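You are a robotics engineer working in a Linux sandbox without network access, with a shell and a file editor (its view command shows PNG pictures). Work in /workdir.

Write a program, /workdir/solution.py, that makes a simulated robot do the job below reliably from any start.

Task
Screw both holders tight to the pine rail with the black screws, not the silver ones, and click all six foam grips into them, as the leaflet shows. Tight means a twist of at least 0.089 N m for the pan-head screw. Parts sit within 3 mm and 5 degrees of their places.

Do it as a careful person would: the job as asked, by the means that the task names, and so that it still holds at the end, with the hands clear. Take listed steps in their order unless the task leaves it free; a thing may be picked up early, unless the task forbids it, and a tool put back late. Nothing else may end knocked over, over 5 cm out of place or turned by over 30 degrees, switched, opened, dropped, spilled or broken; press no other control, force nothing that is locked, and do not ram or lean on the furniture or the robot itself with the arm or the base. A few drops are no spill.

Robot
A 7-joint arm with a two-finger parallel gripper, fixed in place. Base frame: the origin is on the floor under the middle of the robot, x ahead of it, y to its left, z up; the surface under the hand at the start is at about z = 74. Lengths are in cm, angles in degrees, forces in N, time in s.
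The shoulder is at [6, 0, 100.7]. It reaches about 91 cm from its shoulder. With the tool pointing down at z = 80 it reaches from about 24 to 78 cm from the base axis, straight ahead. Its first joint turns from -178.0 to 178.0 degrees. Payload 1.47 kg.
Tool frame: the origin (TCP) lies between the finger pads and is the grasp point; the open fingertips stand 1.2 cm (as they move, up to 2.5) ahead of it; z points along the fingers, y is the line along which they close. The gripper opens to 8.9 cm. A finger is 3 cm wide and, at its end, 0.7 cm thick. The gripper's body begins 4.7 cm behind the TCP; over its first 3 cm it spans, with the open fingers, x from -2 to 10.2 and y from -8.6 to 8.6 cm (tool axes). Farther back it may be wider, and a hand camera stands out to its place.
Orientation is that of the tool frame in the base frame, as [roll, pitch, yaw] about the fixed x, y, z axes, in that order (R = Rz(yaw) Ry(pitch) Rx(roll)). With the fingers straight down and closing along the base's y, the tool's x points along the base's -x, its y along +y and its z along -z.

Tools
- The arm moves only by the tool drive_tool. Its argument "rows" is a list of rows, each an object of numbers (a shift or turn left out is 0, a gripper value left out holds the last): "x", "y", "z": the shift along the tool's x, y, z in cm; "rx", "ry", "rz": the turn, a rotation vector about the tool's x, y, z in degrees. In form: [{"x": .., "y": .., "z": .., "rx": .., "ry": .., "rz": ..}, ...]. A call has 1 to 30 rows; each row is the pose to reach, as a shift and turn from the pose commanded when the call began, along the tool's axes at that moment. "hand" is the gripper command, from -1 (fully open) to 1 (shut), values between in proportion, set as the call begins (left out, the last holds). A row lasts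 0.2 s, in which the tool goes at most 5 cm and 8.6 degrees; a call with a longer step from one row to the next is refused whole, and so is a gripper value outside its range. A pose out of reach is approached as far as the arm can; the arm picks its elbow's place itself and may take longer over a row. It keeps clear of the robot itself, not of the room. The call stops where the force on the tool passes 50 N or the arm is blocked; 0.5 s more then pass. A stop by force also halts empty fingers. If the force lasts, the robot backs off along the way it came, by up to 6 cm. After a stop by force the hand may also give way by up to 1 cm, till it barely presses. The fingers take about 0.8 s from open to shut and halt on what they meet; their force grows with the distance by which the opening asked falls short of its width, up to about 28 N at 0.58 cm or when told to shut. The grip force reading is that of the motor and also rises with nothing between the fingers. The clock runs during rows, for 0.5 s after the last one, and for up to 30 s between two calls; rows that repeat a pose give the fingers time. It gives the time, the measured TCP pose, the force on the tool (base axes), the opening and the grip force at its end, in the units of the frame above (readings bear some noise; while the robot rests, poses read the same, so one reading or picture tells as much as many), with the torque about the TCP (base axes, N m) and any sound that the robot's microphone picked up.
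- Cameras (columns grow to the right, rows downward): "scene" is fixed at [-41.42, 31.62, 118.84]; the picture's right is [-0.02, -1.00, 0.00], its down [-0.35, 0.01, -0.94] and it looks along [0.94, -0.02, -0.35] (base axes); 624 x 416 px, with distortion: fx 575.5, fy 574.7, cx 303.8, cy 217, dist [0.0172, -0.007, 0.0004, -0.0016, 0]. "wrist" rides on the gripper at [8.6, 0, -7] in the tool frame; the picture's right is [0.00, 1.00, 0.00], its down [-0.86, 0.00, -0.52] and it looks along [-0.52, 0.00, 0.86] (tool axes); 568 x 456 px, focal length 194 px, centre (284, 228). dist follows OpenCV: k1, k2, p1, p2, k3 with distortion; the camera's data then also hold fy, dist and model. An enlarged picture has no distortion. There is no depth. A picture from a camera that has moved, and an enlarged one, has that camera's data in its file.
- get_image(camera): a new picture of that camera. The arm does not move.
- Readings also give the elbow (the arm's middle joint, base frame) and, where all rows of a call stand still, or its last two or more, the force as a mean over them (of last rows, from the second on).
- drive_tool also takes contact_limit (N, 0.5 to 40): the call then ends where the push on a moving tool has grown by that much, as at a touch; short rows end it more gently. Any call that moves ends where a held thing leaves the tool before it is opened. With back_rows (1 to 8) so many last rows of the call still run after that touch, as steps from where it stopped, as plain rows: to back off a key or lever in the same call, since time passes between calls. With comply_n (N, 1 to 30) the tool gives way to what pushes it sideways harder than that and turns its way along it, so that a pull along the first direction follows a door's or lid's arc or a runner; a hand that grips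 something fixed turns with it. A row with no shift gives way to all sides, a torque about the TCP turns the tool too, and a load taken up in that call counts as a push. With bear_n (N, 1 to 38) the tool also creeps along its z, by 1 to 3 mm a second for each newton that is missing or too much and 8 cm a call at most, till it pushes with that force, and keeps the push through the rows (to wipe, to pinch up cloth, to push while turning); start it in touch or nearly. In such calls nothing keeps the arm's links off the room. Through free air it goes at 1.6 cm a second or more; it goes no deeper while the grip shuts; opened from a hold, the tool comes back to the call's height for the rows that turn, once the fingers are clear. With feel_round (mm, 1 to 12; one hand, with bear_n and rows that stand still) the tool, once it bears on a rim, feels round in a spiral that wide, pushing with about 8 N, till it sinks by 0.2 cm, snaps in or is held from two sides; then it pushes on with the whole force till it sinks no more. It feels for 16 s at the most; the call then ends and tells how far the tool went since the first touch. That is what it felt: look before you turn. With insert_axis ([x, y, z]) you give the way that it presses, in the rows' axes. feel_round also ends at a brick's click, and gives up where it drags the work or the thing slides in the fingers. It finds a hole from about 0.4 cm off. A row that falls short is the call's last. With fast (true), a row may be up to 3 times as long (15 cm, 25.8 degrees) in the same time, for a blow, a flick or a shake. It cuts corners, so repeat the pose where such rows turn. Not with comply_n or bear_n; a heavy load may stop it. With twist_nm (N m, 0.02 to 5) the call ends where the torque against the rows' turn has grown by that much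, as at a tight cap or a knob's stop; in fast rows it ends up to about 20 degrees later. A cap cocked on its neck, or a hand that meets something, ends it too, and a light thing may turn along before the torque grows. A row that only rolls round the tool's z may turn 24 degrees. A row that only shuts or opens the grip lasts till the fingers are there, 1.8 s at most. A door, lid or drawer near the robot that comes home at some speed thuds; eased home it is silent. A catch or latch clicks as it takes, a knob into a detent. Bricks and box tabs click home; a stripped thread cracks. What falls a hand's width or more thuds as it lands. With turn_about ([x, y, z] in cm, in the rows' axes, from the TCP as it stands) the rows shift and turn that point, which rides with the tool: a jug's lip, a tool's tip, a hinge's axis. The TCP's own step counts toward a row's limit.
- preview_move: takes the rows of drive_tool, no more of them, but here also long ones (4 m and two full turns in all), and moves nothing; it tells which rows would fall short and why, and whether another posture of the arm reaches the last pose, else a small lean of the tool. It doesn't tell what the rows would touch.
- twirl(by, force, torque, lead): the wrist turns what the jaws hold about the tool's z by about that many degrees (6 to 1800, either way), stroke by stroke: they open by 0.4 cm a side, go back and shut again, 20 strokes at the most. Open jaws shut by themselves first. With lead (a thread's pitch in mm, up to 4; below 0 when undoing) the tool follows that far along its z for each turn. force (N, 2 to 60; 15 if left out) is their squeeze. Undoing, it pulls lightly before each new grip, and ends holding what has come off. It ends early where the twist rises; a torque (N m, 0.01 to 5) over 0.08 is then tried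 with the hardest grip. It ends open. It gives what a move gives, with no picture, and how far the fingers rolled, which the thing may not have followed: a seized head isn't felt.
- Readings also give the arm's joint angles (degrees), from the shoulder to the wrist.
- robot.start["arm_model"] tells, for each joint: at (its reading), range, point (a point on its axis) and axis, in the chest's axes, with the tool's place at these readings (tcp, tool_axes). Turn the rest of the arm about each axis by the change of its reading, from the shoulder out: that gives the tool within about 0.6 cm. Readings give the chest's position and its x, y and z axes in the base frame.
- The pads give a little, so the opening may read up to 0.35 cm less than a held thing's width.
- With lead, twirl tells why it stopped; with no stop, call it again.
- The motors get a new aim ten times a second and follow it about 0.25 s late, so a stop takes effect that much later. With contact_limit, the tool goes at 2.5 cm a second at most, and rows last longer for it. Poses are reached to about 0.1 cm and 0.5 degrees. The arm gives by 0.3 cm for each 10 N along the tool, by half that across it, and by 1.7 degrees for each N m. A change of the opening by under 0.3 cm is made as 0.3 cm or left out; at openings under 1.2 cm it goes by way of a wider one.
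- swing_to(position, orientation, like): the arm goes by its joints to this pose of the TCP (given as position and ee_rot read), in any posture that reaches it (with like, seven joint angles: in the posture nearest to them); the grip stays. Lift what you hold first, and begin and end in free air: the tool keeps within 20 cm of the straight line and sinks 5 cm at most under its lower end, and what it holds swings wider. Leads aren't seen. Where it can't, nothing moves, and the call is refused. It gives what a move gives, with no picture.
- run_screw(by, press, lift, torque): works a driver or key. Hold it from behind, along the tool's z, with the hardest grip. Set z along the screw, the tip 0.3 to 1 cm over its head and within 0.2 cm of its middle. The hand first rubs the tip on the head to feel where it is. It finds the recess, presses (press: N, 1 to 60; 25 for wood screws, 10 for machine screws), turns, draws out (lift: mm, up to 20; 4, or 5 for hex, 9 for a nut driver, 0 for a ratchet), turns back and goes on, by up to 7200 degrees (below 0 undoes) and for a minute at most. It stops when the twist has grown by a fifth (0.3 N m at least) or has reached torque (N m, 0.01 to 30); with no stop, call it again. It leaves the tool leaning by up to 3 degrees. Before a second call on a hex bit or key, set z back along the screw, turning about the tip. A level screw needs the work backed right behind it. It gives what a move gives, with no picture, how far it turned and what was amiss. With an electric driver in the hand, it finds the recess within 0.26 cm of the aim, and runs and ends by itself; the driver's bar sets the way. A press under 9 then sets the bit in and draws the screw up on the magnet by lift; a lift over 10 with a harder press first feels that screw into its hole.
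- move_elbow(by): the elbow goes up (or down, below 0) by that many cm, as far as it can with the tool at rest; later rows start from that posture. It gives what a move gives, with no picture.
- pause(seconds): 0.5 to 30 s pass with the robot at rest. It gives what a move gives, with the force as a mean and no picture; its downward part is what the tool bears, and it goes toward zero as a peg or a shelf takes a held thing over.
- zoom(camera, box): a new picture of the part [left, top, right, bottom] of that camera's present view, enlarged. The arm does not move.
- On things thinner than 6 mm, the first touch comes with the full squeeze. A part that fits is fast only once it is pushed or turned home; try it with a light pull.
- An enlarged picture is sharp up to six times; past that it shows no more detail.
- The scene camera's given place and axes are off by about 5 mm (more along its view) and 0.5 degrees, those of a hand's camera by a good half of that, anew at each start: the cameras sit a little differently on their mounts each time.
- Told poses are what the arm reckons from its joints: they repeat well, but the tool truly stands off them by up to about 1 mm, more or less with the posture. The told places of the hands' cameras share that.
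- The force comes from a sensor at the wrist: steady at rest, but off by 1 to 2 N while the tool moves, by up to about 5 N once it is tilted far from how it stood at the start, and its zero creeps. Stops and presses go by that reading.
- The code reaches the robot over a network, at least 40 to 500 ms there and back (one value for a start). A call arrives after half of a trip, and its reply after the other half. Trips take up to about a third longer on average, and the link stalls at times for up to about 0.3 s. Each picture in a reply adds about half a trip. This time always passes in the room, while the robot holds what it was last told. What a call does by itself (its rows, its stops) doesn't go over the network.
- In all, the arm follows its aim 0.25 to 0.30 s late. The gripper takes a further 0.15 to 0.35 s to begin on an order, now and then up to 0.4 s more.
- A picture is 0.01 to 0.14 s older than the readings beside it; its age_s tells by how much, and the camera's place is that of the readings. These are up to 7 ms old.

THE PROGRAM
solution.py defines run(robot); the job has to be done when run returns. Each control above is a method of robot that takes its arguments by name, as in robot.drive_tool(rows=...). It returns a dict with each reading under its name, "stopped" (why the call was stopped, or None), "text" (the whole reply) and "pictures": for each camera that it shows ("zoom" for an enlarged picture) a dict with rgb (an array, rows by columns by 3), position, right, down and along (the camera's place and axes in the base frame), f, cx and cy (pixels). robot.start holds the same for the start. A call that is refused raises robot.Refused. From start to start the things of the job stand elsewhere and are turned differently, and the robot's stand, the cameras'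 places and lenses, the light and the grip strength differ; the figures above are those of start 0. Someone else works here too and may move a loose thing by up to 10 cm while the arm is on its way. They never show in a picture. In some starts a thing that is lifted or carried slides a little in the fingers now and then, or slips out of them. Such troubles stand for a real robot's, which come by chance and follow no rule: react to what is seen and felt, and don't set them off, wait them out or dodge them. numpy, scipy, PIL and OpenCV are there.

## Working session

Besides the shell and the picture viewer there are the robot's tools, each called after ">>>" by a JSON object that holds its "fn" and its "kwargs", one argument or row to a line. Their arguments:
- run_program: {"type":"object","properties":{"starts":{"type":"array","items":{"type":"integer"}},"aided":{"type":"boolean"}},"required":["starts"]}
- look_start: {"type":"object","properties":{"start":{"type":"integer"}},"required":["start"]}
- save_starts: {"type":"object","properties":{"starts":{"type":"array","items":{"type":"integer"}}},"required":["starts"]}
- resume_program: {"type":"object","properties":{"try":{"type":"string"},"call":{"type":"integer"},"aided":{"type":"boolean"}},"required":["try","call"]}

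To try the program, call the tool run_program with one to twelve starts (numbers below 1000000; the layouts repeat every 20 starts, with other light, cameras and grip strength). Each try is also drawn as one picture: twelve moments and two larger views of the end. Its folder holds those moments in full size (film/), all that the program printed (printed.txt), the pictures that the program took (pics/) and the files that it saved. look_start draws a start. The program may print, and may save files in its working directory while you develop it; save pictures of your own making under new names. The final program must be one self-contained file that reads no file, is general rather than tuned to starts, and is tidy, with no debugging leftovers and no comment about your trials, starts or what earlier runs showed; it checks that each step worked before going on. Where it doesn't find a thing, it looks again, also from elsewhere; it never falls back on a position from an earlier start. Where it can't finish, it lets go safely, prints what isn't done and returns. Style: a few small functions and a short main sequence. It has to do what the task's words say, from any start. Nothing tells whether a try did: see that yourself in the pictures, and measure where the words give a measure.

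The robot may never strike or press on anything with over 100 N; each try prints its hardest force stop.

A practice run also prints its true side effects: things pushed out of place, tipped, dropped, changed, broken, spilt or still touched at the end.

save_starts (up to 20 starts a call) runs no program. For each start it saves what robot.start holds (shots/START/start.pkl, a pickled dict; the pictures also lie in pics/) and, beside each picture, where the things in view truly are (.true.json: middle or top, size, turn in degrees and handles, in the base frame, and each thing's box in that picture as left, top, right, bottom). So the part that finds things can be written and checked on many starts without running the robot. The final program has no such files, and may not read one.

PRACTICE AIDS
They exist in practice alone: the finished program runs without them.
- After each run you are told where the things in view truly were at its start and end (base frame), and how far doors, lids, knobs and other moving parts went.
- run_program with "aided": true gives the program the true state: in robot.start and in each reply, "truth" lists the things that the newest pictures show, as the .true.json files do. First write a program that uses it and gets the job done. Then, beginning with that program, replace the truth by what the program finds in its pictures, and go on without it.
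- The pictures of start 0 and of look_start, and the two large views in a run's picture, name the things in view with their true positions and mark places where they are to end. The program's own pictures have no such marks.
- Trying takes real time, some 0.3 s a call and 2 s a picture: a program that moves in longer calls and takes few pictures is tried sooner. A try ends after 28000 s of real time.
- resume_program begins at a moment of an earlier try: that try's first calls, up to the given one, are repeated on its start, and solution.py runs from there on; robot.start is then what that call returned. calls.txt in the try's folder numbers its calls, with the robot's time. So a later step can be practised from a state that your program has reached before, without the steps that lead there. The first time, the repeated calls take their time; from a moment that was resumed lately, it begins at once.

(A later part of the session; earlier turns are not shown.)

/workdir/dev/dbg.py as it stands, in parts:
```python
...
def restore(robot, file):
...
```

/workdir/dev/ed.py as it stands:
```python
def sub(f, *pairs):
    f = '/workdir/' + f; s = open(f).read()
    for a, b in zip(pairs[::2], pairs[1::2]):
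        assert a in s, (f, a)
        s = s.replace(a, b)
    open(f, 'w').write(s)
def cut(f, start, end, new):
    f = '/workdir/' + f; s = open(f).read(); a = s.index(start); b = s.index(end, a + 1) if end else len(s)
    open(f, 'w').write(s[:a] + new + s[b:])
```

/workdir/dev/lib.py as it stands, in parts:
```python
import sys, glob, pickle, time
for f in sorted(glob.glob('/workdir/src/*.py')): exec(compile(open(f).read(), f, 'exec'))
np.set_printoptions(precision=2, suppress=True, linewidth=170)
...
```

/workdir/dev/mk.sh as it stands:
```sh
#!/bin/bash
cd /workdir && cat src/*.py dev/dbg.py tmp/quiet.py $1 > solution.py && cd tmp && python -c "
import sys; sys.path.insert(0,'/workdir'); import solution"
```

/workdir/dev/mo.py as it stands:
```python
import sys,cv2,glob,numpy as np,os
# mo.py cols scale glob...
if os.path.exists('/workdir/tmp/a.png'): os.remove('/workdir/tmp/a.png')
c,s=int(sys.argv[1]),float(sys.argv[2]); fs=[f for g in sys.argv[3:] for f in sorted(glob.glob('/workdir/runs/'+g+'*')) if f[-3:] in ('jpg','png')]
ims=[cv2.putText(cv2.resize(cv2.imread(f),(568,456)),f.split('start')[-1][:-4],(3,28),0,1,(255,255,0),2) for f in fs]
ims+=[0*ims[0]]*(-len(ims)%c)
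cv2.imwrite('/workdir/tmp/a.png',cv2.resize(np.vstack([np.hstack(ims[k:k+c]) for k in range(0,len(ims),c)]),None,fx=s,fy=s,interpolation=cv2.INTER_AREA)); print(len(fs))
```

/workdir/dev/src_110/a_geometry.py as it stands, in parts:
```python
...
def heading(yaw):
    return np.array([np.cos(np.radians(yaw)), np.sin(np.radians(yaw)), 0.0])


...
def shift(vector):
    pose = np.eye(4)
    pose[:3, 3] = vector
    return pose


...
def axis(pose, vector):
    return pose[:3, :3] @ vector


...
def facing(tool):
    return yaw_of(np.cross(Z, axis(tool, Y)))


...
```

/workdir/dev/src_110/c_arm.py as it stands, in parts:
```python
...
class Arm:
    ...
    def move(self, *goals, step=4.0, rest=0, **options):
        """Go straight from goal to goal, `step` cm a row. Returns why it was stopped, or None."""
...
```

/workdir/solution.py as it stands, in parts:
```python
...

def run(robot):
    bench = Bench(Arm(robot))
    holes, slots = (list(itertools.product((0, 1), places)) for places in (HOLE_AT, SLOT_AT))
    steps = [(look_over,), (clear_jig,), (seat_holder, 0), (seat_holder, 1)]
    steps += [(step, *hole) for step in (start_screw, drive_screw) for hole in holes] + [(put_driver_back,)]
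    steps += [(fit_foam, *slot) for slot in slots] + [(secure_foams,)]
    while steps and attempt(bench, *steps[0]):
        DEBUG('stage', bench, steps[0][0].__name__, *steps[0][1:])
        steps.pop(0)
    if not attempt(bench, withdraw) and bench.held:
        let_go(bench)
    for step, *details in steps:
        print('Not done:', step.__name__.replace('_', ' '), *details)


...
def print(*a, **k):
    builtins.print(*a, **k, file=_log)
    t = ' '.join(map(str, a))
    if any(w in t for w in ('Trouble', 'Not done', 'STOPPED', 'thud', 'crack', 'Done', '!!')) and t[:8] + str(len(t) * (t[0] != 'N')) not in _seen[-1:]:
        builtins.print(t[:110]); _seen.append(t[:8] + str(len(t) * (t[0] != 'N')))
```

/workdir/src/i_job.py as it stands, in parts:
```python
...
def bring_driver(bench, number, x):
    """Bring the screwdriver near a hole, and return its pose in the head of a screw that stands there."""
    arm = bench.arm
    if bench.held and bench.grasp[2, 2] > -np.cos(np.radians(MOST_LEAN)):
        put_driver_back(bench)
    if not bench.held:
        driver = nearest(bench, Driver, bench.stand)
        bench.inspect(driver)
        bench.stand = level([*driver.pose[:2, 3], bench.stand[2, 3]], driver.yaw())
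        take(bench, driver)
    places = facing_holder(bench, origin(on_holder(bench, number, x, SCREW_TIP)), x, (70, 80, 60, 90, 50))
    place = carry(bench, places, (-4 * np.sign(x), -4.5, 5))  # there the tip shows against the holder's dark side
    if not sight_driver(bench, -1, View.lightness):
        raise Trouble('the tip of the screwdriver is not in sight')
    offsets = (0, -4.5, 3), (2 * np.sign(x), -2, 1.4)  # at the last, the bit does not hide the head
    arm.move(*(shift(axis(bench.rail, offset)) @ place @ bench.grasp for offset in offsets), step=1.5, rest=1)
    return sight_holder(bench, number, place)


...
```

```bash
cd /workdir && cat > tmp/e.py <<'EOF'
exec(open('/workdir/dev/ed.py').read())
sub('src/i_job.py', """    offsets = (0, -4.5, 3), (2 * np.sign(x), -2, 1.4)  # at the last, the bit does not hide the head
    arm.move(*(shift(axis(bench.rail, offset)) @ place @ bench.grasp for offset in offsets), step=1.5, rest=1)
""", """    aside = 2.8 * heading(facing(arm.pose) + 30 * np.sign(x))  # there the bit does not hide the head
    arm.move(shift(aside + 1.4 * Z) @ place @ bench.grasp, step=1.5, rest=1)
""")
EOF
python tmp/e.py; ls runs/110_start{65,69,72,73,75,76}/stage*.pkl | sed 's/runs.110_start//; s/.pkl//' | tr '\n' ' '; echo; for s in 65 69 72 73 75; do echo == $s; grep -n "STAGE\|Trouble\|^survey" runs/110_start$s/log.txt | cut -c1-60 | awk '{$1="";print}' | uniq -c | head -32 | tr -s ' ' | tr '\n' '|' | cut -c1-1500; echo; done
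```

```text
65/stage102 65/stage73 69/stage73 72/stage1017 72/stage1072 72/stage1128 72/stage223 72/stage599 72/stage648 72/stage701 72/stage72 72/stage834 72/stage880 72/stage925 72/stage949 72/stage974 72/stage999 73/stage120 73/stage1257 73/stage1366 73/stage1427 73/stage1482 73/stage1541 73/stage1542 73/stage345 73/stage373 73/stage420 73/stage606 73/stage658 73/stage698 73/stage722 73/stage746 73/stage770 73/stage788 73/stage82 73/stage843 75/stage114 75/stage145 75/stage193 75/stage221 75/stage246 75/stage295 75/stage335 75/stage362 75/stage385 75/stage409 75/stage428 75/stage483 75/stage519 75/stage570 75/stage78 76/stage112 76/stage143 76/stage216 76/stage269 76/stage320 76/stage368 76/stage76 76/stage847 
== 65
 1 73 leafle -3,19; screwd 34,7; holder -1,-14 25,-24;| 1 look_over call 73 time 89.0 cpu 5| 1 clear_jig call 73 time 89.0 cpu 5| 1 seat_holder 0 call 102 time 137.7 cpu 5| 1 the holder is not in the fingers as it should be| 1 161 leafle -3,19; screwd 34,7; holder 16,-24; foam| 1 stopped in row 4: the held thing left the tool;| 1 217 leafle -3,19; screwd 34,7; holder 15,-22; foam| 22 the hand finds no free way.|

== 69
 1 73 leafle -7,10; screwd 35,4; holder -12,-22 33,-23| 1 look_over call 73 time 101.6 cpu 5| 24 the hand finds no free way.|

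== 72
 1 72 leafle 4,18; screwd 36,0; holder -5,-17 9,-17; f| 1 look_over call 72 time 97.4 cpu 5| 1 clear_jig call 72 time 97.4 cpu 5| 1 a holder has been moved.| 1 123 leafle 4,18; screwd 35,-1; holder -1,-18 9,-17| 1 the holder has shifted in the fingers.| 1 188 leafle 4,18; screwd 36,0; holder -12,-14 9,-17| 1 seat_holder 0 call 223 time 342.7 cpu 13| 1 the holder does not sink into its place.| 1 365 leafle 2,19; screwd 36,0; holder 8,-14; foam g| 1 the holder does not sink into its place.| 1 486 leafle 4,18; screwd 36,0; holder 9,-14; foam| 1 the holder has shifted in the fingers.| 1 570 leafle 4,18; screwd 35,-1; holder 8,-14; foam| 1 seat_holder 1 call 599 time 937.1 cpu 28| 1 start_screw 0 -9.3 call 648 time 1034.7 cpu 31| 1 start_screw 0 9.3 call 701 time 1141.5 cpu 35| 1 stopped in row 30: the held thing left the tool| 1 784 leafle 2,19; screwd 36,0; holder ; foam g -49| 1 start_screw 1 -9.3 call 834 time 1399.3 cpu 49| 1 start_screw 1 9.3 call 880 time 1495.3 cpu 52| 1 drive_screw 0 -9.3 call 925 time 1593.5 cpu 53| 1 drive_screw 0 9.3 call 949 time 1646.9 cpu 53| 1 drive_screw 1 -9.3 call 974 time 1702.6 cpu 54| 1 drive_screw 1 9.3 call 999 time 1758.6 cpu 54| 1 put_driver_back call 1017 time 1790.1 cpu 54| 1 fit_foam 0 -5.2 call 1072 time 1913.1 cpu 57| 1 fit_foam 0 0.0 call 1128 time 2025.7 cpu 59| 1 stopped in row 11: the held thing left the tool| 1 1203 leafle 4,18; screwd 36,0; holder ; foam g -4| 1 the hand finds no free way.| 1 1276 leafle 4,18; screwd 36,0; hold

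== 73
 1 82 leafle 1,17; screwd 37,10; holder -22,-15 3,-19;| 1 look_over call 82 time 87.7 cpu 6| 1 clear_jig call 82 time 87.7 cpu 6| 1 seat_holder 0 call 120 time 143.5 cpu 7| 1 stopped in row 5: the held thing left the tool;| 1 173 leafle 1,17; screwd 37,10; holder 6,-12; foam| 1 the fingers met something beside a holder.| 1 226 leafle 1,17; screwd 37,10; holder 6,-12; foam| 1 the fingers met something beside a holder.| 1 274 leafle 1,17; screwd 37,10; holder 6,-12; foam| 1 seat_holder 1 call 345 time 441.5 cpu 23| 1 start_screw 0 -9.3 call 373 time 484.4 cpu 24| 1 start_screw 0 9.3 call 420 time 566.2 cpu 30| 1 stopped in row 2: the held thing left the tool;| 1 501 leafle 1,17; screwd 37,10; holder ; foam g -3| 1 stopped in row 14: the held thing left the tool| 1 550 leafle 1,17; screwd 37,10; holder ; foam g -3| 1 start_screw 1 -9.3 call 606 time 842.5 cpu 49| 1 start_screw 1 9.3 call 658 time 935.5 cpu 53| 1 drive_screw 0 -9.3 call 698 time 1015.4 cpu 53| 1 drive_screw 0 9.3 call 722 time 1062.1 cpu 54| 1 drive_screw 1 -9.3 call 746 time 1110.5 cpu 54| 1 drive_screw 1 9.3 call 770 time 1158.5 cpu 55| 1 put_driver_back call 788 time 1185.6 cpu 55| 1 fit_foam 0 -5.2 call 843 time 1304.4 cpu 61| 1 stopped in row 13: the held thing left the tool| 1 921 leafle 1,17; screwd 37,10; holder ; foam g -3| 1 the hand finds no free way.| 1 993 leafle 1,17; screwd 37,10; holder ; foam g -3| 1 the hand finds no free way.| 1 1063 leafle 1,17; screwd 37,10; holder ; foam g -| 1 the hand find

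== 75
 1 78 leafle 6,18; screwd 35,-6; holder 4,-17 -20,-12;| 1 look_over call 78 time 105.8 cpu 5| 1 clear_jig call 78 time 105.8 cpu 5| 1 seat_holder 0 call 114 time 171.6 cpu 6| 1 seat_holder 1 call 145 time 228.9 cpu 6| 1 start_screw 0 -9.3 call 193 time 329.6 cpu 12| 1 start_screw 0 9.3 call 221 time 382.6 cpu 14| 1 start_screw 1 -9.3 call 246 time 431.9 cpu 19| 1 start_screw 1 9.3 call 295 time 529.1 cpu 22| 1 drive_screw 0 -9.3 call 335 time 614.0 cpu 23| 1 drive_screw 0 9.3 call 362 time 672.2 cpu 23| 1 drive_screw 1 -9.3 call 385 time 715.8 cpu 24| 1 drive_screw 1 9.3 call 409 time 762.2 cpu 24| 1 put_driver_back call 428 time 804.7 cpu 24| 1 fit_foam 0 -5.2 call 483 time 920.0 cpu 27| 1 fit_foam 0 0.0 call 519 time 1000.9 cpu 28| 1 fit_foam 0 5.2 call 570 time 1110.5 cpu 31| 1 stopped in row 28: the held thing left the tool| 1 624 leafle 6,18; screwd 35,-6; holder ; foam g -4| 1 a foam grip is not where it was seen.| 1 670 leafle 6,18; screwd 35,-6; holder ; foam g -4| 1 a foam grip is not where it was seen.| 1 717 leafle 6,18; screwd 35,-6; holder ; foam g -4| 1 a foam grip is not where it was seen.| 1 761 leafle 6,18; screwd 35,-6; holder ; foam g -4| 1 a foam grip is not where it was seen.| 1 808 leafle 6,18; screwd 35,-6; holder ; foam g -4| 1 a foam grip is not where it was seen.| 1 858 leafle 6,18; screwd 35,-6; holder ; foam g -4| 1 a foam grip is not where it was seen.| 1 902 leafle 6,18; screwd 35,-6; holder ; foam g -4| 1 a foam grip is not where it was seen.|
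```

```bash
cd /workdir && ls runs/110_start76/survey09* ; grep -n STAGE runs/110_start76/log.txt | cut -c1-70; head -3 runs/110_start76/calls.txt; cat > dev/rs.py <<'EOF'
# rs.py RUN/pkl 'code' [RUN/pkl 'code' ...] builds a resume program
import sys, re
out = "QUIET = ['hole', 'scores', 'notch', 'lowered', 'ease', 'pressing', 'slide', 'fit', 'inhand', 'entry', 'touch', 'top', 'socket']\nCASES = []\n"
for f, code in zip(sys.argv[1::2], sys.argv[2::2]):
    run, name = f.split('/'); n = int(re.sub(r'\D', '', name))
    t = [float(l.split()[2]) for l in open(f'/workdir/runs/{run}/trace.txt') if int(l.split()[0]) <= n][-1]
    out += f"CASES.append(({t}, '/workdir/runs/{f}.pkl', {code!r}))\n"; print(run, n, t)
out += """def run(robot):
    _, f, code = min(CASES, key=lambda c: abs(c[0] - robot.start['time_s']))
    b = restore(robot, f); a = b.arm
    exec(code, dict(globals(), b=b, a=a))
"""
import glob
open('/workdir/solution.py', 'w').write(''.join(open(f).read() for f in sorted(glob.glob('/workdir/src/*.py')) + ['/workdir/dev/dbg.py']) + out)
EOF
python dev/rs.py 110_start65/survey0217 "look_over(b); attempt(b, seat_holder, 1); tr(b,'three')" 110_start69/stage73 "attempt(b, clear_jig); tr(b,'pan')" 110_start76/stage368 "QUIET.remove('slide'); QUIET.remove('touch'); [attempt(b, drive_screw, n, x) for n in (0,1) for x in HOLE_AT]; attempt(b, put_driver_back)"  110_start75/survey0624 "b.snaps.pop((1,-5.2),0); look_over(b); attempt(b, fit_foam, 1, -5.2)" 110_start73/survey0921 "b.snaps.pop((0,0.0),0); look_over(b); attempt(b, fit_foam, 0, 0.0)" 110_start72/survey1203 "b.snaps.pop((0,5.2),0); look_over(b); attempt(b, fit_foam, 0, 5.2)"
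```

```text
runs/110_start76/survey0925.pkl
runs/110_start76/survey0971.pkl
8:STAGE look_over call 76 time 81.6 cpu 5
9:STAGE clear_jig call 76 time 81.6 cpu 5
20:STAGE seat_holder 0 call 112 time 132.0 cpu 5
30:STAGE seat_holder 1 call 143 time 172.4 cpu 6
48:STAGE start_screw 0 -9.3 call 216 time 268.7 cpu 12
60:STAGE start_screw 0 9.3 call 269 time 364.0 cpu 16
73:STAGE start_screw 1 -9.3 call 320 time 448.9 cpu 20
85:STAGE start_screw 1 9.3 call 368 time 527.3 cpu 23
206:STAGE drive_screw 0 -9.3 call 847 time 1221.6 cpu 55
1 1.5 s drive_tool
2 5.3 s swing_to
3 6.4 s pause
110_start65 217 292.3
110_start69 73 101.6
110_start76 368 527.3
110_start75 624 1193.1
110_start73 921 1413.8
110_start72 1203 2149.2
```

>>> {"fn": "resume_program", "kwargs": {
  "try": "110_start65",
  "call": 217,
  "aided": true
}}

```text
start 65: the program ran to its end; ended at 444 s after 99 calls; force stops 0; side effects: none; picture: runs/111_start65/film.png
truly, at the start (base frame, cm): three-slot holder middle [41.6, 19.2, 77.0], turned -61.0 degrees; three-slot holder middle [53.1, -6.0, 77.0], turned -49.0 degrees; foam grip middle [22.1, 34.9, 75.3], turned 131.0 degrees; foam grip middle [54.6, 41.8, 75.3], turned -14.0 degrees; foam grip middle [29.0, 28.2, 75.3], turned 82.0 degrees; foam grip middle [28.6, 56.9, 75.3], turned 78.0 degrees; foam grip middle [30.5, 18.0, 75.3], turned -76.0 degrees; foam grip middle [27.4, 72.6, 75.3], turned -164.0 degrees; pan-head screw middle [58.6, 3.4, 74.3], turned -112.0 degrees; pan-head screw middle [68.0, -21.2, 74.3], turned 134.0 degrees; pan-head screw middle [35.6, 13.7, 74.3], turned -151.0 degrees; rack top rail middle [52.5, 28.1, 75.9], turned -45.0 degrees; boxed screw middle [16.2, 41.4, 74.7], turned -147.0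 degrees; boxed screw middle [14.3, 39.4, 74.7], turned 85.0 degrees; screw carton middle [13.6, 41.5, 74.8], turned -41.0 degrees; boxed screw middle [13.1, 43.7, 74.7], turned -88.0 degrees
truly, at the end (base frame, cm): three-slot holder middle [44.4, 36.2, 80.5], turned -45.0 degrees; three-slot holder middle [60.7, 20.0, 80.5], turned 135.0 degrees; foam grip middle [22.1, 34.9, 75.3], turned 131.0 degrees; foam grip middle [54.6, 41.8, 75.3], turned -14.0 degrees; foam grip middle [29.0, 28.2, 75.3], turned 82.0 degrees; foam grip middle [28.6, 56.9, 75.3], turned 78.0 degrees; foam grip middle [30.5, 18.0, 75.3], turned -76.0 degrees; foam grip middle [27.4, 72.6, 75.3], turned -164.0 degrees; pan-head screw middle [58.6, 3.4, 74.3], turned -112.0 degrees; pan-head screw middle [68.0, -21.2, 74.3], turned 134.0 degrees; pan-head screw middle [35.6, 13.7, 74.3], turned -151.0 degrees; pan-head screw middle [54.4, 5.4, 74.3], turned -76.0 degrees; rack top rail middle [52.5, 28.1, 75.9], turned -45.0 degrees; electric cross screwdriver middle [81.7, 9.1, 89.9], turned -47.0 degrees; way bar (green end pushed in: it drives in; red: o middle [81.3, 8.8, 84.8], slid to 0.5 (shut -0.5, open 0.5); screw block middle [65.6, -6.2, 75.1], turned -45.0 degrees
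truly, parts that move: way bar (green end pushed in: it drives in; red: o slides from -5 (shut) to 5 (open) mm: 5 at the start, 5 to 5 on the way, 5 at the end; electric cross screwdriver shaft turns from 0 (shut) to 360 (open) degrees: 0 at the start, 0 to 0 on the way, 0 at the end
survey 37 leafle -3,19; screwd 34,7; holder 15,-22; foam g -49,14 -8,-23 -17,-16 -37,4 -8,11 -26,-17; screw 46,-23 18,-15 22,-13 -1,-22;
  take holder 4.9 0 False 2.9 4.5 [ 0.06  0.5  -0.87]
  travel off 46 0.07 [ 74. -23. -84. 166.   3.  -4. -55.] [  24.   -5.  -20.  157.   83.   15. -114.]
  take holder -1.6 0 False 3.4 5.0 [ 0. -0. -1.]
  home 0 [-0.05 -0.03] 0.29
  home 1 [0. 0.] -0.0
  seated [-0.03 -0.03 -0.07 -0.07] [ 0.01 -0.02 -0.05]
   T three-sl [-11.47   0.01   6.51] -45.0 0
   T three-sl [11.51  0.06  6.51] 135.0 0
```

>>> {"fn": "resume_program", "kwargs": {
  "try": "110_start69",
  "call": 73,
  "aided": true
}}

```text
start 69: the program ran to its end; ended at 158 s after 24 calls; force stops 0; side effects: none; picture: runs/112_start69/film.png
truly, at the start (base frame, cm): three-slot holder middle [21.8, 35.4, 77.0], turned 120.0 degrees; three-slot holder middle [53.0, 2.9, 77.0], turned -33.0 degrees; foam grip middle [18.8, 55.4, 75.3], turned -64.0 degrees; foam grip middle [19.3, 68.5, 75.3], turned 152.0 degrees; foam grip middle [27.0, 81.7, 75.3], turned -75.0 degrees; foam grip middle [31.5, 76.1, 75.3], turned -17.0 degrees; foam grip middle [12.9, 62.9, 75.3], turned -56.0 degrees; foam grip middle [8.2, 68.7, 75.3], turned 26.0 degrees; pan-head screw middle [43.3, 27.8, 74.3], turned 177.0 degrees; pan-head screw middle [42.4, 21.6, 74.3], turned -77.0 degrees; boxed screw middle [9.1, 55.5, 74.7], turned -147.0 degrees; boxed screw middle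 [7.2, 53.6, 74.7], turned 85.0 degrees; screw carton middle [6.6, 55.6, 74.8], turned -41.0 degrees; boxed screw middle [6.0, 57.9, 74.7], turned -88.0 degrees; boxed screw middle [4.4, 56.2, 74.7], turned -102.0 degrees; rack top rail middle [45.5, 42.2, 75.9], turned -45.0 degrees
truly, at the end (base frame, cm): three-slot holder middle [21.8, 35.4, 77.0], turned 120.0 degrees; three-slot holder middle [53.0, 2.9, 77.0], turned -33.0 degrees; foam grip middle [18.8, 55.4, 75.3], turned -64.0 degrees; foam grip middle [19.3, 68.5, 75.3], turned 152.0 degrees; foam grip middle [27.0, 81.7, 75.3], turned -75.0 degrees; foam grip middle [31.5, 76.1, 75.3], turned -17.0 degrees; foam grip middle [12.9, 62.9, 75.3], turned -56.0 degrees; foam grip middle [8.2, 68.7, 75.3], turned 26.0 degrees; pan-head screw middle [49.9, 18.2, 74.3], turned 34.0 degrees; pan-head screw middle [43.3, 27.8, 74.3], turned 177.0 degrees; pan-head screw middle [42.4, 21.6, 74.3], turned -77.0 degrees; screw block middle [58.5, 7.9, 75.1], turned -45.0 degrees; electric cross screwdriver shaft middle [73.0, 20.2, 79.5], turned to 0.0 degrees (shut 0.0, open 360.0); tool block middle [73.0, 20.2, 77.5], turned -22.0 degrees; way bar (green end pushed in: it drives in; red: o middle [72.8, 19.7, 84.8], slid to 0.5 (shut -0.5, open 0.5); rack top rail middle [45.5, 42.2, 75.9], turned -45.0 degrees
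truly, parts that move: way bar (green end pushed in: it drives in; red: o slides from -5 (shut) to 5 (open) mm: 5 at the start, 5 to 5 on the way, 5 at the end; electric cross screwdriver shaft turns from 0 (shut) to 360 (open) degrees: 0 at the start, 0 to 0 on the way, 0 at the end
  fit 5 screw 2 0.3 [-0.57 -0.09  0.14] [ 66.   0. -10.] err [-0.25  0.35  0.07] tilt 116 yaw 73
  take screw 1.57 -0.2 False 0.9 3.25 [ 0.02  0.26 -0.97]
  fit 9 screw 1 0.47 [ 0.    0.02 -0.  ] [ 0. -0.  0.] err [ 0.02 -0.03  0.02] tilt 116 yaw 73
   T pan-head [ 20.09 -13.78   0.36] 34.0 81
   T pan-head [  8.63 -11.66   0.36] 177.0 81
   T pan-head [ 12.38 -16.68   0.36] -77.0 81
```

>>> {"fn": "resume_program", "kwargs": {
  "try": "110_start76",
  "call": 368,
  "aided": true
}}

```text
start 76: the program ran to its end; ended at 869 s after 178 calls; force stops 0; side effects: none; picture: runs/113_start76/film.png
truly, at the start (base frame, cm): three-slot holder middle [40.9, 15.6, 77.0], turned 0.0 degrees; three-slot holder middle [54.6, -0.4, 77.0], turned 160.0 degrees; foam grip middle [35.7, 28.6, 75.3], turned 13.0 degrees; foam grip middle [36.8, 59.0, 75.3], turned -72.0 degrees; foam grip middle [38.0, 49.3, 75.3], turned 11.0 degrees; foam grip middle [45.0, 52.2, 75.3], turned 22.0 degrees; foam grip middle [55.3, 46.2, 75.3], turned -53.0 degrees; foam grip middle [18.6, 50.7, 75.3], turned 53.0 degrees; rack top rail middle [59.6, 21.0, 75.9], turned -45.0 degrees; screw block middle [72.7, -13.3, 75.1], turned -45.0 degrees
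truly, at the end (base frame, cm): three-slot holder middle [51.4, 29.2, 80.5], turned -45.0 degrees; three-slot holder middle [67.6, 12.9, 80.5], turned 135.0 degrees; foam grip middle [35.7, 28.6, 75.3], turned 13.0 degrees; foam grip middle [36.8, 59.0, 75.3], turned -72.0 degrees; foam grip middle [38.0, 49.3, 75.3], turned 11.0 degrees; foam grip middle [45.0, 52.2, 75.3], turned 22.0 degrees; foam grip middle [55.3, 46.2, 75.3], turned -53.0 degrees; foam grip middle [18.6, 50.7, 75.3], turned 53.0 degrees; electric cross screwdriver middle [93.3, -0.5, 89.9], turned -12.0 degrees; way bar (green end pushed in: it drives in; red: o middle [93.3, -0.9, 84.8], slid to 0.5 (shut -0.5, open 0.5); electric cross screwdriver shaft middle [93.5, -0.4, 79.5], turned to -9072.3 degrees (shut 0.0, open 360.0); tool block middle [93.6, -0.5, 77.5], turned -13.0 degrees; screw block middle [72.7, -13.3, 75.1], turned -45.0 degrees; leaflet middle [79.2, 31.2, 87.3], turned -50.0 degrees
truly, parts that move: way bar (green end pushed in: it drives in; red: o slides from -5 (shut) to 5 (open) mm: 5 at the start, 5 to 5 on the way, 5 at the end; electric cross screwdriver shaft turns from 0 (shut) to 360 (open) degrees: 0 at the start, -9072.3 to 0 on the way, -9072.3 at the end
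  take screwdriver 6.51 0 False 4.1 6.2 [ 0.67  0.41 -0.62]
  tip0020 [-0.06  0.02] 0.63
  head0023 [ 0.2  -0.04] 0.5
  touch -0.06 [-0.06  0.   -0.06]
    32 heard: click
  press -1.29 [-0.65 -0.82 13.57] 0.36
  tip0045 [0.26 0.3 ] 0.74
  head0048 [0.04 0.14] 0.41
  touch 0.27 [-0.   -0.04  0.27]
    57 heard: click
  press -1.12 [-0.78 -1.13  9.99] 0.37
  tip0070 [ 0.3  -0.04] 0.68
  home 0 [-0.04  0.01] -0.3
  take screwdriver 6.48 0 False 4.1 6.2 [ 0.67  0.42 -0.61]
  tip0105 [-0.1 -0.1] 0.66
  head0108 [0.18 0.04] 0.47
  touch 0.18 [ 0.03 -0.06  0.19]
    117 heard: click
  press -1.22 [-0.51 -0.69 10.38] 0.37
  tip0127 [-0.02 -0.12] 0.63
  head0130 [0.04 0.1 ] 0.43
  touch 0.0 [-0.14 -0.04 -0.  ]
  touch 0.0 [-0.13 -0.02 -0.  ]
  touch 0.07 [-0.08 -0.01  0.07]
    145 heard: click
  press -1.17 [-0.77 -1.57 10.6 ] 0.35
  tip0161 [ 0.36 -0.06] 0.73
  home 0 [-0.02  0.04] 0.2
```

>>> {"fn": "resume_program", "kwargs": {
  "try": "110_start75",
  "call": 624,
  "aided": true
}}

```text
start 75: the program ran to its end; ended at 1458 s after 147 calls; force stops 0; side effects: none; picture: runs/114_start75/film.png
truly, at the start (base frame, cm): three-slot holder middle [36.9, 33.7, 77.0], turned 117.0 degrees; three-slot holder middle [50.8, 13.6, 77.0], turned -53.0 degrees; foam grip middle [26.7, 53.8, 75.3], turned 101.0 degrees; foam grip middle [16.3, 50.0, 75.3], turned -160.0 degrees; foam grip middle [51.7, 59.7, 75.3], turned 142.0 degrees; foam grip middle [35.0, 21.7, 75.3], turned 151.0 degrees; foam grip middle [39.7, 56.5, 75.3], turned 87.0 degrees; foam grip middle [58.1, 45.9, 75.3], turned 72.0 degrees; pan-head screw middle [54.9, 17.4, 74.3], turned -115.0 degrees; pan-head screw middle [58.7, -1.6, 74.3], turned 117.0 degrees;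 pan-head screw middle [63.8, -9.6, 74.3], turned -124.0 degrees; electric cross screwdriver middle [80.3, -1.0, 89.9], turned -31.0 degrees; rack top rail middle [59.6, 28.1, 75.9], turned -45.0 degrees; way bar (green end pushed in: it drives in; red: o middle [80.0, -1.4, 84.8], slid to 0.5 (shut -0.5, open 0.5)
truly, at the end (base frame, cm): three-slot holder middle [51.5, 36.1, 80.5], turned 135.0 degrees; three-slot holder middle [67.7, 19.8, 80.5], turned -45.0 degrees; foam grip middle [26.7, 53.8, 75.3], turned 101.0 degrees; foam grip middle [16.3, 50.0, 75.3], turned -160.0 degrees; foam grip middle [55.2, 32.4, 81.2], turned 135.0 degrees; foam grip middle [51.5, 36.1, 81.2], turned 135.0 degrees; foam grip middle [64.0, 23.5, 81.2], turned -45.0 degrees; foam grip middle [47.8, 39.8, 81.2], turned 135.0 degrees; pan-head screw middle [44.9, 42.7, 77.4], turned 81.0 degrees; pan-head screw middle [61.1, 26.4, 77.4], turned 90.0 degrees; pan-head screw middle [58.0, 29.5, 77.4], turned -106.0 degrees; rack top rail middle [59.6, 28.0, 75.9], turned -45.0 degrees; leaflet middle [83.1, 43.5, 87.3], turned -44.0 degrees; electric cross screwdriver middle [79.9, -0.9, 89.9], turned -32.0 degrees; way bar (green end pushed in: it drives in; red: o middle [79.8, -1.4, 84.8], slid to 0.5 (shut -0.5, open 0.5); electric cross screwdriver shaft middle [80.2, -1.0, 79.5], turned to -8839.5 degrees (shut 0.0, open 360.0)
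truly, parts that move: way bar (green end pushed in: it drives in; red: o slides from -5 (shut) to 5 (open) mm: 5 at the start, 5 to 5 on the way, 5 at the end; electric cross screwdriver shaft turns from 0 (shut) to 360 (open) degrees: 0 at the start, -8839.6 to 0 on the way, -8839.5 at the end
survey 38 leafle 6,18; screwd 35,-6; holder ; foam g -41,-5 -46,-15 -2,-8; screw ;
  fit 43 foam g 2 0.2 [-0.18  0.72  0.1 ] [-34.  34.  85.] err [-0.07  0.07 -0.32] tilt 97 yaw -43
  fit 43 foam g 2 0.46 [-0.48  0.69  0.08] [-46.  -6.   5.] err [-0.09  0.04 -0.02] tilt 97 yaw -43
  take foam grip 5.1 0 False 4.2 6.55 [-0.35  0.57 -0.74]
  fit 46 foam g 1 0.33 [-0.03 -0.01  0.03] [ 0. -1. -0.] err [-0.1  -0.   -0.01] tilt 97 yaw -43
    53 STOPPED stopped in row 7: the held thing left the tool; the commanded pose is now the measured one
Trouble: stopped in row 7: the held thing left the tool; the commanded pose is now the measured one.
survey 89 leafle 6,18; screwd 35,-6; holder ; foam g 8,-12 -41,-5 -46,-15; screw ;
  take foam grip -1.6 0 False 2.8 4.4 [ 0. -0. -1.]
  inhand err [-0.19  0.06  0.11] tilt 0 yaw -0 2.8
  home 0 [-0.01  0.01] -0.22
    143 heard: snap
  foam err [-0.13  0.08  0.1 ] tilt 0 yaw -0
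```

>>> {"fn": "resume_program", "kwargs": {
  "try": "110_start73",
  "call": 921,
  "aided": true
}}

```text
start 73: the program ran to its end; ended at 1633 s after 149 calls; force stops 0; side effects: none; picture: runs/115_start73/film.png
truly, at the start (base frame, cm): three-slot holder middle [26.0, 39.5, 77.0], turned 177.0 degrees; three-slot holder middle [41.1, 19.5, 77.0], turned 101.0 degrees; foam grip middle [9.6, 56.8, 75.3], turned 31.0 degrees; foam grip middle [33.7, 57.4, 75.3], turned -130.0 degrees; foam grip middle [29.4, 61.0, 75.3], turned -49.0 degrees; foam grip middle [37.5, 63.9, 75.3], turned 177.0 degrees; foam grip middle [54.7, 46.4, 75.3], turned -59.0 degrees; foam grip middle [26.3, 71.8, 75.3], turned -48.0 degrees; screw block middle [65.6, 0.8, 75.1], turned -45.0 degrees
truly, at the end (base frame, cm): three-slot holder middle [44.3, 43.2, 80.5], turned 135.0 degrees; three-slot holder middle [60.5, 27.0, 80.5], turned 135.0 degrees; foam grip middle [9.6, 56.8, 75.3], turned 31.0 degrees; foam grip middle [40.6, 46.9, 81.2], turned -45.0 degrees; foam grip middle [29.4, 61.0, 75.3], turned -49.0 degrees; foam grip middle [37.5, 63.9, 75.3], turned 177.0 degrees; foam grip middle [44.3, 43.2, 81.2], turned 136.0 degrees; foam grip middle [26.3, 71.8, 75.3], turned -48.0 degrees; pan-head screw middle [37.7, 49.8, 77.4], turned 118.0 degrees; pan-head screw middle [54.0, 33.6, 77.4], turned -169.0 degrees; pan-head screw middle [50.9, 36.7, 77.4], turned -91.0 degrees; rack top rail middle [52.4, 35.1, 75.9], turned -45.0 degrees; leaflet middle [73.0, 52.1, 87.3], turned -56.0 degrees; boxed screw middle [16.2, 48.4, 74.7], turned -147.0 degrees; boxed screw middle [14.3, 46.5, 74.7], turned 85.0 degrees; screw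 carton middle [13.6, 48.6, 74.8], turned -41.0 degrees
truly, parts that move: way bar (green end pushed in: it drives in; red: o slides from -5 (shut) to 5 (open) mm: 5 at the start, 5 to 5 on the way, 5 at the end; electric cross screwdriver shaft turns from 0 (shut) to 360 (open) degrees: 0 at the start, -8909.2 to 0 on the way, -8909.2 at the end
survey 36 leafle 1,17; screwd 37,10; holder ; foam g -31,10 -13,-16 -44,8 -34,2 -46,-15; screw ;
  take foam grip 1.61 0 False 4.2 5.8 [ 0.35 -0.36 -0.87]
Trouble: the foam grip is not in the fingers as it should be.
    53 STOPPED stopped in row 1: the held thing left the tool; the commanded pose is now the measured one
survey 93 leafle 1,17; screwd 37,10; holder ; foam g -31,10 -44,8 -34,2 -46,-15 -13,-16; screw ;
  take foam grip 1.95 0 False 4.2 5.8 [ 0.34 -0.37 -0.87]
  inhand err [-0.01 -0.08  0.  ] tilt 1 yaw -0 2.8
  home 0 [-0.01 -0.05] -0.19
    145 heard: snap
  foam err [-0.07 -0.01  0.08] tilt 0 yaw 1
```

```bash
cd /workdir && sed -n 42,56p runs/115_start73/trace.txt | cut -c1-150; echo; sed -n 100,112p runs/115_start73/trace.txt | cut -c1-150; echo; sed -n 47,54p runs/114_start75/trace.txt | cut -c1-150; grep -h "head0\|head1" runs/110_start76/log.txt | head -8;  python dev/mo.py 4 0.6 113_start76/head 115_start73/fit004
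```

```text
61 drive 1495.2 n2 h c p[48.42, 12.01, 106.37] F[0.5, 0.2, 0.0] w3.36 f0.0 
64 drive 1497.5 n7 h c p[36.2, 22.97, 106.44] F[0.2, -0.1, -0.3] w3.36 f0.0 
65 drive 1498.5 n2 h c p[36.25, 23.04, 106.45] F[0.1, 0.1, -0.2] w3.36 f0.0 
66 swing 1499.6 n0 h c p[36.2, 23.07, 106.41] F[0.5, -0.1, -0.2] w3.36 f0.1 
67 pause 1500.7 n0 h c p[36.2, 23.08, 106.41] F[0.4, -0.1, -0.2] w3.36 f0.0 
69 drive 1502.8 n7 h c p[24.36, 35.14, 106.46] F[0.4, -0.4, -0.1] w3.36 f0.1 
70 drive 1503.8 n2 h c p[24.43, 35.24, 106.35] F[0.4, 0.0, -0.2] w3.36 f0.1 
71 swing 1504.8 n0 h c p[24.42, 35.23, 106.39] F[0.2, 0.0, -0.1] w3.36 f0.0 
72 pause 1505.9 n0 h c p[24.42, 35.22, 106.38] F[0.3, 0.1, 0.1] w3.36 f0.1 
74 drive 1508.2 n8 h c p[12.02, 49.29, 106.45] F[0.5, -0.2, -0.1] w3.36 f0.1 
75 swing 1509.3 n0 h c p[12.06, 49.29, 106.36] F[0.6, 0.0, 0.2] w3.36 f0.1 
76 pause 1510.3 n0 h c p[12.05, 49.29, 106.39] F[0.5, -0.1, -0.1] w3.36 f0.0 
78 drive 1512.7 n8 h c p[26.39, 61.48, 104.54] F[0.3, 0.2, -0.1] w3.36 f0.1 
79 drive 1513.7 n2 h c p[26.33, 61.61, 104.47] F[0.5, -0.1, -0.3] w3.36 f0.0 
81 drive 1515.8 n7 h c p[41.45, 53.23, 106.32] F[0.1, 0.1, -0.3] w3.36 f0.0 

138 drive 1614.0 n2 h c p[45.15, 42.37, 86.49] F[1.6, -0.9, 0.0] w2.49 f3.2 
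139 drive 1616.0 n5 h0.143 c p[45.15, 42.37, 86.49] F[0.9, 0.0, 0.0] w3.84 f0.0 
140 drive 1617.6 n5 h c p[45.14, 42.41, 91.01] F[0.9, -0.2, -0.2] w3.84 f0.1 
141 drive 1619.8 n5 h1.0 c p[45.14, 42.41, 90.99] F[0.9, -0.3, -0.2] w0.0 f20.2 
142 drive 1623.8 n17 h c p[44.23, 43.27, 89.82] F[0.4, 0.2, 0.0] w0.0 f20.2 
143 drive 1625.0 n3 h c p[44.24, 43.26, 89.82] F[0.4, 0.1, 0.2] w0.0 f20.1 
144 drive 1627.5 n9 h c4 p[44.24, 43.22, 86.41] F[0.5, 0.4, -0.1] w0.0 f20.1 
145 drive 1630.7 n17 h c4 p[44.29, 43.25, 85.69] F[0.0, -0.2, 0.9] w0.0 f20.7 stopped in row 14: the force on the tool changed b
146 drive 1632.5 n6 h c p[44.24, 43.24, 89.9] F[0.5, 0.3, -0.2] w0.0 f20.0 

70 drive 1313.6 n2 h c p[17.91, 42.41, 106.49] F[0.3, -0.2, 0.5] w3.39 f0.1 
71 swing 1314.9 n0 h c p[17.93, 42.42, 106.46] F[0.3, -0.2, 0.6] w3.39 f0.0 
72 pause 1316.2 n0 h c p[17.93, 42.42, 106.46] F[0.2, -0.3, 0.5] w3.39 f0.0 
74 drive 1319.6 n10 h c p[34.41, 60.63, 106.27] F[0.3, -0.2, 0.7] w3.39 f0.1 
75 drive 1320.8 n2 h c p[34.5, 60.55, 106.45] F[0.5, -0.1, 0.4] w3.39 f0.0 
77 drive 1323.7 n8 h c p[47.63, 46.85, 106.45] F[0.4, 0.0, 0.5] w3.39 f0.3 
79 drive 1326.5 n7 h c p[60.5, 34.28, 106.42] F[0.2, -0.2, 0.5] w3.39 f0.0 
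80 swing 1327.8 n0 h c p[60.55, 34.27, 106.39] F[0.2, -0.2, 0.8] w3.39 f0.0 
  head0216 [ 0.14 -0.12] 0.44
  head0269 [-0.12  0.26] 0.36
  head0320 [ 0.06 -0.04] 0.51
  head0368 [-0.02  0.08] 0.49
  head0389 [-0.3 -0.3] 0.0
  head0831 [-0.3 -0.3] 0.0
  head0855 [-0.3 -0.3] 0.0
7
```

View /workdir/tmp/a.png

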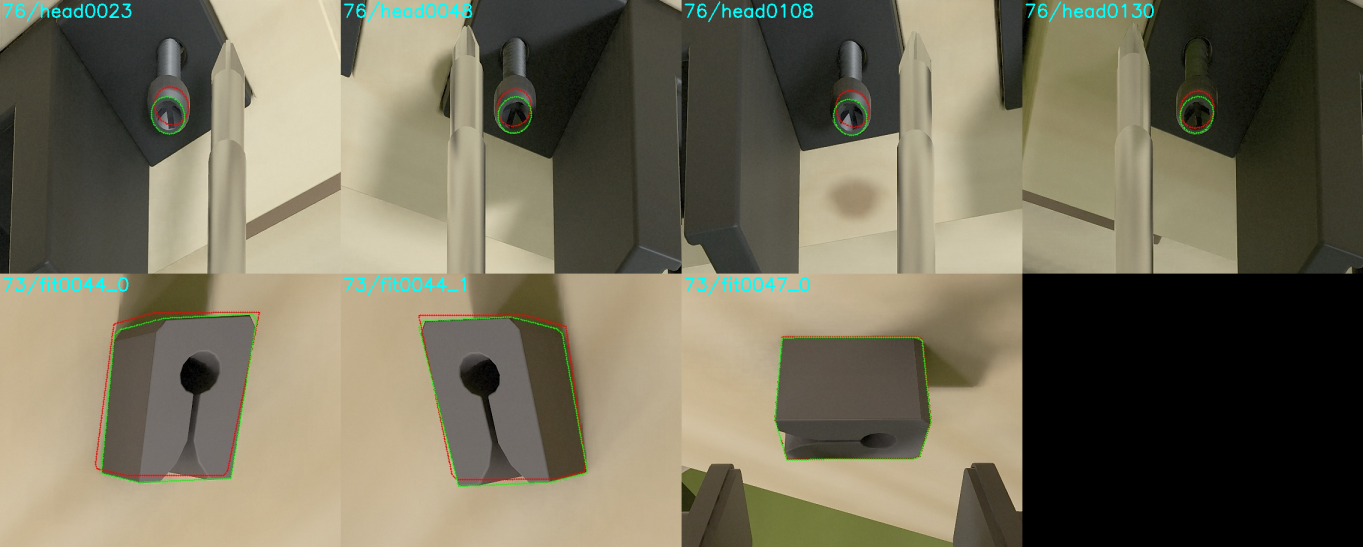

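```bash
cd /workdir && awk '$1>=45 && $1<=56' runs/115_start73/trace.txt | cut -c1-150; echo; awk '$1>=102 && $1<=116' runs/115_start73/trace.txt | cut -c1-150; echo; awk '$1>=47 && $1<=56' runs/114_start75/trace.txt | cut -c1-150
```

```text
45 drive 1467.6 n5 h-0.30 c p[24.45, 23.29, 87.37] F[0.2, 0.1, -0.2] w5.83 f0.1 
46 drive 1473.2 n25 h c p[31.85, 33.57, 80.43] F[0.0, 0.1, 0.2] w5.83 f0.1 
48 drive 1474.2 n1 h c p[31.83, 33.6, 80.12] F[0.2, 0.5, 0.1] w5.83 f0.0 
49 drive 1476.2 n7 h c2.5 p[31.85, 33.57, 77.36] F[0.3, 0.3, 0.0] w5.83 f0.1 
50 drive 1478.0 n6 h c2.5 p[31.92, 33.56, 76.92] F[0.1, 0.4, 0.4] w5.83 f0.1 
51 drive 1480.9 n5 h0.233 c p[31.9, 33.62, 76.91] F[0.3, 0.5, 0.5] w3.33 f17.2 
52 drive 1482.7 n3 h c p[31.88, 33.59, 78.96] F[0.3, 0.1, 0.2] w3.84 f0.0 
53 drive 1483.4 n4 h c p[31.88, 33.52, 79.75] F[0.4, 0.4, 0.1] w3.36 f0.1 stopped in row 1: the held thing left the tool; th
54 drive 1485.0 n5 h c p[31.89, 33.53, 79.76] F[0.3, 0.3, 0.1] w3.36 f0.1 
55 drive 1489.5 n19 h c p[61.71, 0.44, 106.38] F[0.4, 0.0, -0.1] w3.36 f0.0 
56 swing 1491.0 n0 h c p[61.66, 0.41, 106.38] F[0.3, -0.1, 0.0] w3.36 f0.1 

102 drive 1543.2 n5 h-0.30 c p[24.65, 23.32, 87.45] F[0.4, 0.0, -0.4] w5.83 f0.1 
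103 drive 1548.6 n24 h c p[32.13, 32.7, 80.75] F[0.1, 0.3, 0.1] w5.87 f0.0 
105 drive 1549.6 n1 h c p[32.13, 32.57, 80.39] F[0.3, 0.2, -0.1] w5.87 f0.0 
106 drive 1551.6 n7 h c2.5 p[32.13, 32.57, 77.8] F[0.3, 0.1, 0.3] w5.87 f0.1 
107 drive 1553.8 n8 h c2.5 p[32.14, 32.65, 77.28] F[0.6, 0.3, 0.4] w5.83 f0.1 
108 drive 1556.0 n5 h0.233 c p[32.14, 32.68, 77.23] F[0.5, 0.7, 1.6] w3.55 f4.2 
109 drive 1557.2 n3 h c p[32.06, 32.59, 79.22] F[0.1, 0.3, 0.0] w3.55 f4.4 
110 drive 1562.1 n20 h c p[36.81, 29.04, 79.23] F[1.1, 0.0, -0.4] w3.55 f4.1 
111 drive 1564.1 n7 h c2.0 p[36.81, 29.14, 76.77] F[1.0, -0.2, -0.5] w3.55 f4.1 
112 drive 1565.8 n8 h c2.0 p[36.8, 29.12, 76.56] F[1.0, -0.1, 0.0] w3.55 f4.6 stopped in row 6: the force on the tool changed by
113 drive 1567.8 n5 h-0.17 c p[36.8, 29.12, 76.56] F[0.8, -0.3, -0.3] w5.21 f0.0 
114 drive 1569.5 n5 h c p[36.76, 29.1, 80.99] F[0.9, -0.3, -0.5] w5.21 f0.0 
115 drive 1573.1 n15 h c p[43.29, 20.44, 88.82] F[0.5, 0.2, -0.2] w5.21 f0.1 
116 drive 1574.1 n2 h c p[43.14, 20.36, 88.7] F[0.8, 0.3, 0.0] w5.21 f0.0 

47 drive 1268.5 n1 h c p[52.47, 21.9, 79.95] F[0.1, -0.1, 0.8] w6.59 f0.0 
48 drive 1270.7 n7 h c2.5 p[52.4, 22.08, 77.38] F[0.1, -0.2, 0.5] w6.59 f0.0 
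49 drive 1273.0 n7 h c2.5 p[52.43, 21.99, 76.84] F[0.3, 0.0, 0.7] w6.59 f0.0 
50 drive 1275.5 n5 h0.233 c p[52.42, 21.98, 76.88] F[0.1, -0.2, 0.7] w3.71 f8.9 
51 drive 1276.9 n3 h c p[52.37, 22.02, 78.86] F[0.2, 0.0, 0.6] w3.71 f8.8 
52 drive 1284.3 n30 h c p[53.74, 15.04, 80.35] F[0.2, -0.1, 0.7] w3.67 f8.9 
53 drive 1286.3 n15 h c p[54.02, 13.71, 80.63] F[0.2, -0.2, 0.4] w3.39 f0.0 stopped in row 7: the held thing left the tool; th
54 drive 1287.8 n3 h c p[54.01, 13.72, 82.68] F[0.4, -0.1, 0.6] w3.39 f0.1 
55 drive 1289.6 n5 h c p[54.01, 13.71, 82.66] F[0.1, -0.2, 0.7] w3.39 f0.2 
56 drive 1296.2 n28 h c p[68.8, -5.83, 106.39] F[0.4, 0.1, 0.6] w3.39 f0.0 
```

```bash
cd /workdir && cat tmp/quiet.py; dev/mk.sh; df -h /workdir | tail -1
```

```text
import builtins, io
_log = open('log.txt', 'w', buffering=1); _seen = []
def print(*a, **k):
    builtins.print(*a, **k, file=_log)
    t = ' '.join(map(str, a))
    if any(w in t for w in ('Trouble', 'Not done', 'STOPPED', 'thud', 'crack', 'Done', '!!')) and t[:8] + str(len(t) * (t[0] != 'N')) not in _seen[-1:]:
        builtins.print(t[:110]); _seen.append(t[:8] + str(len(t) * (t[0] != 'N')))
/dev/vda        252G   21G   61G  26% /
```

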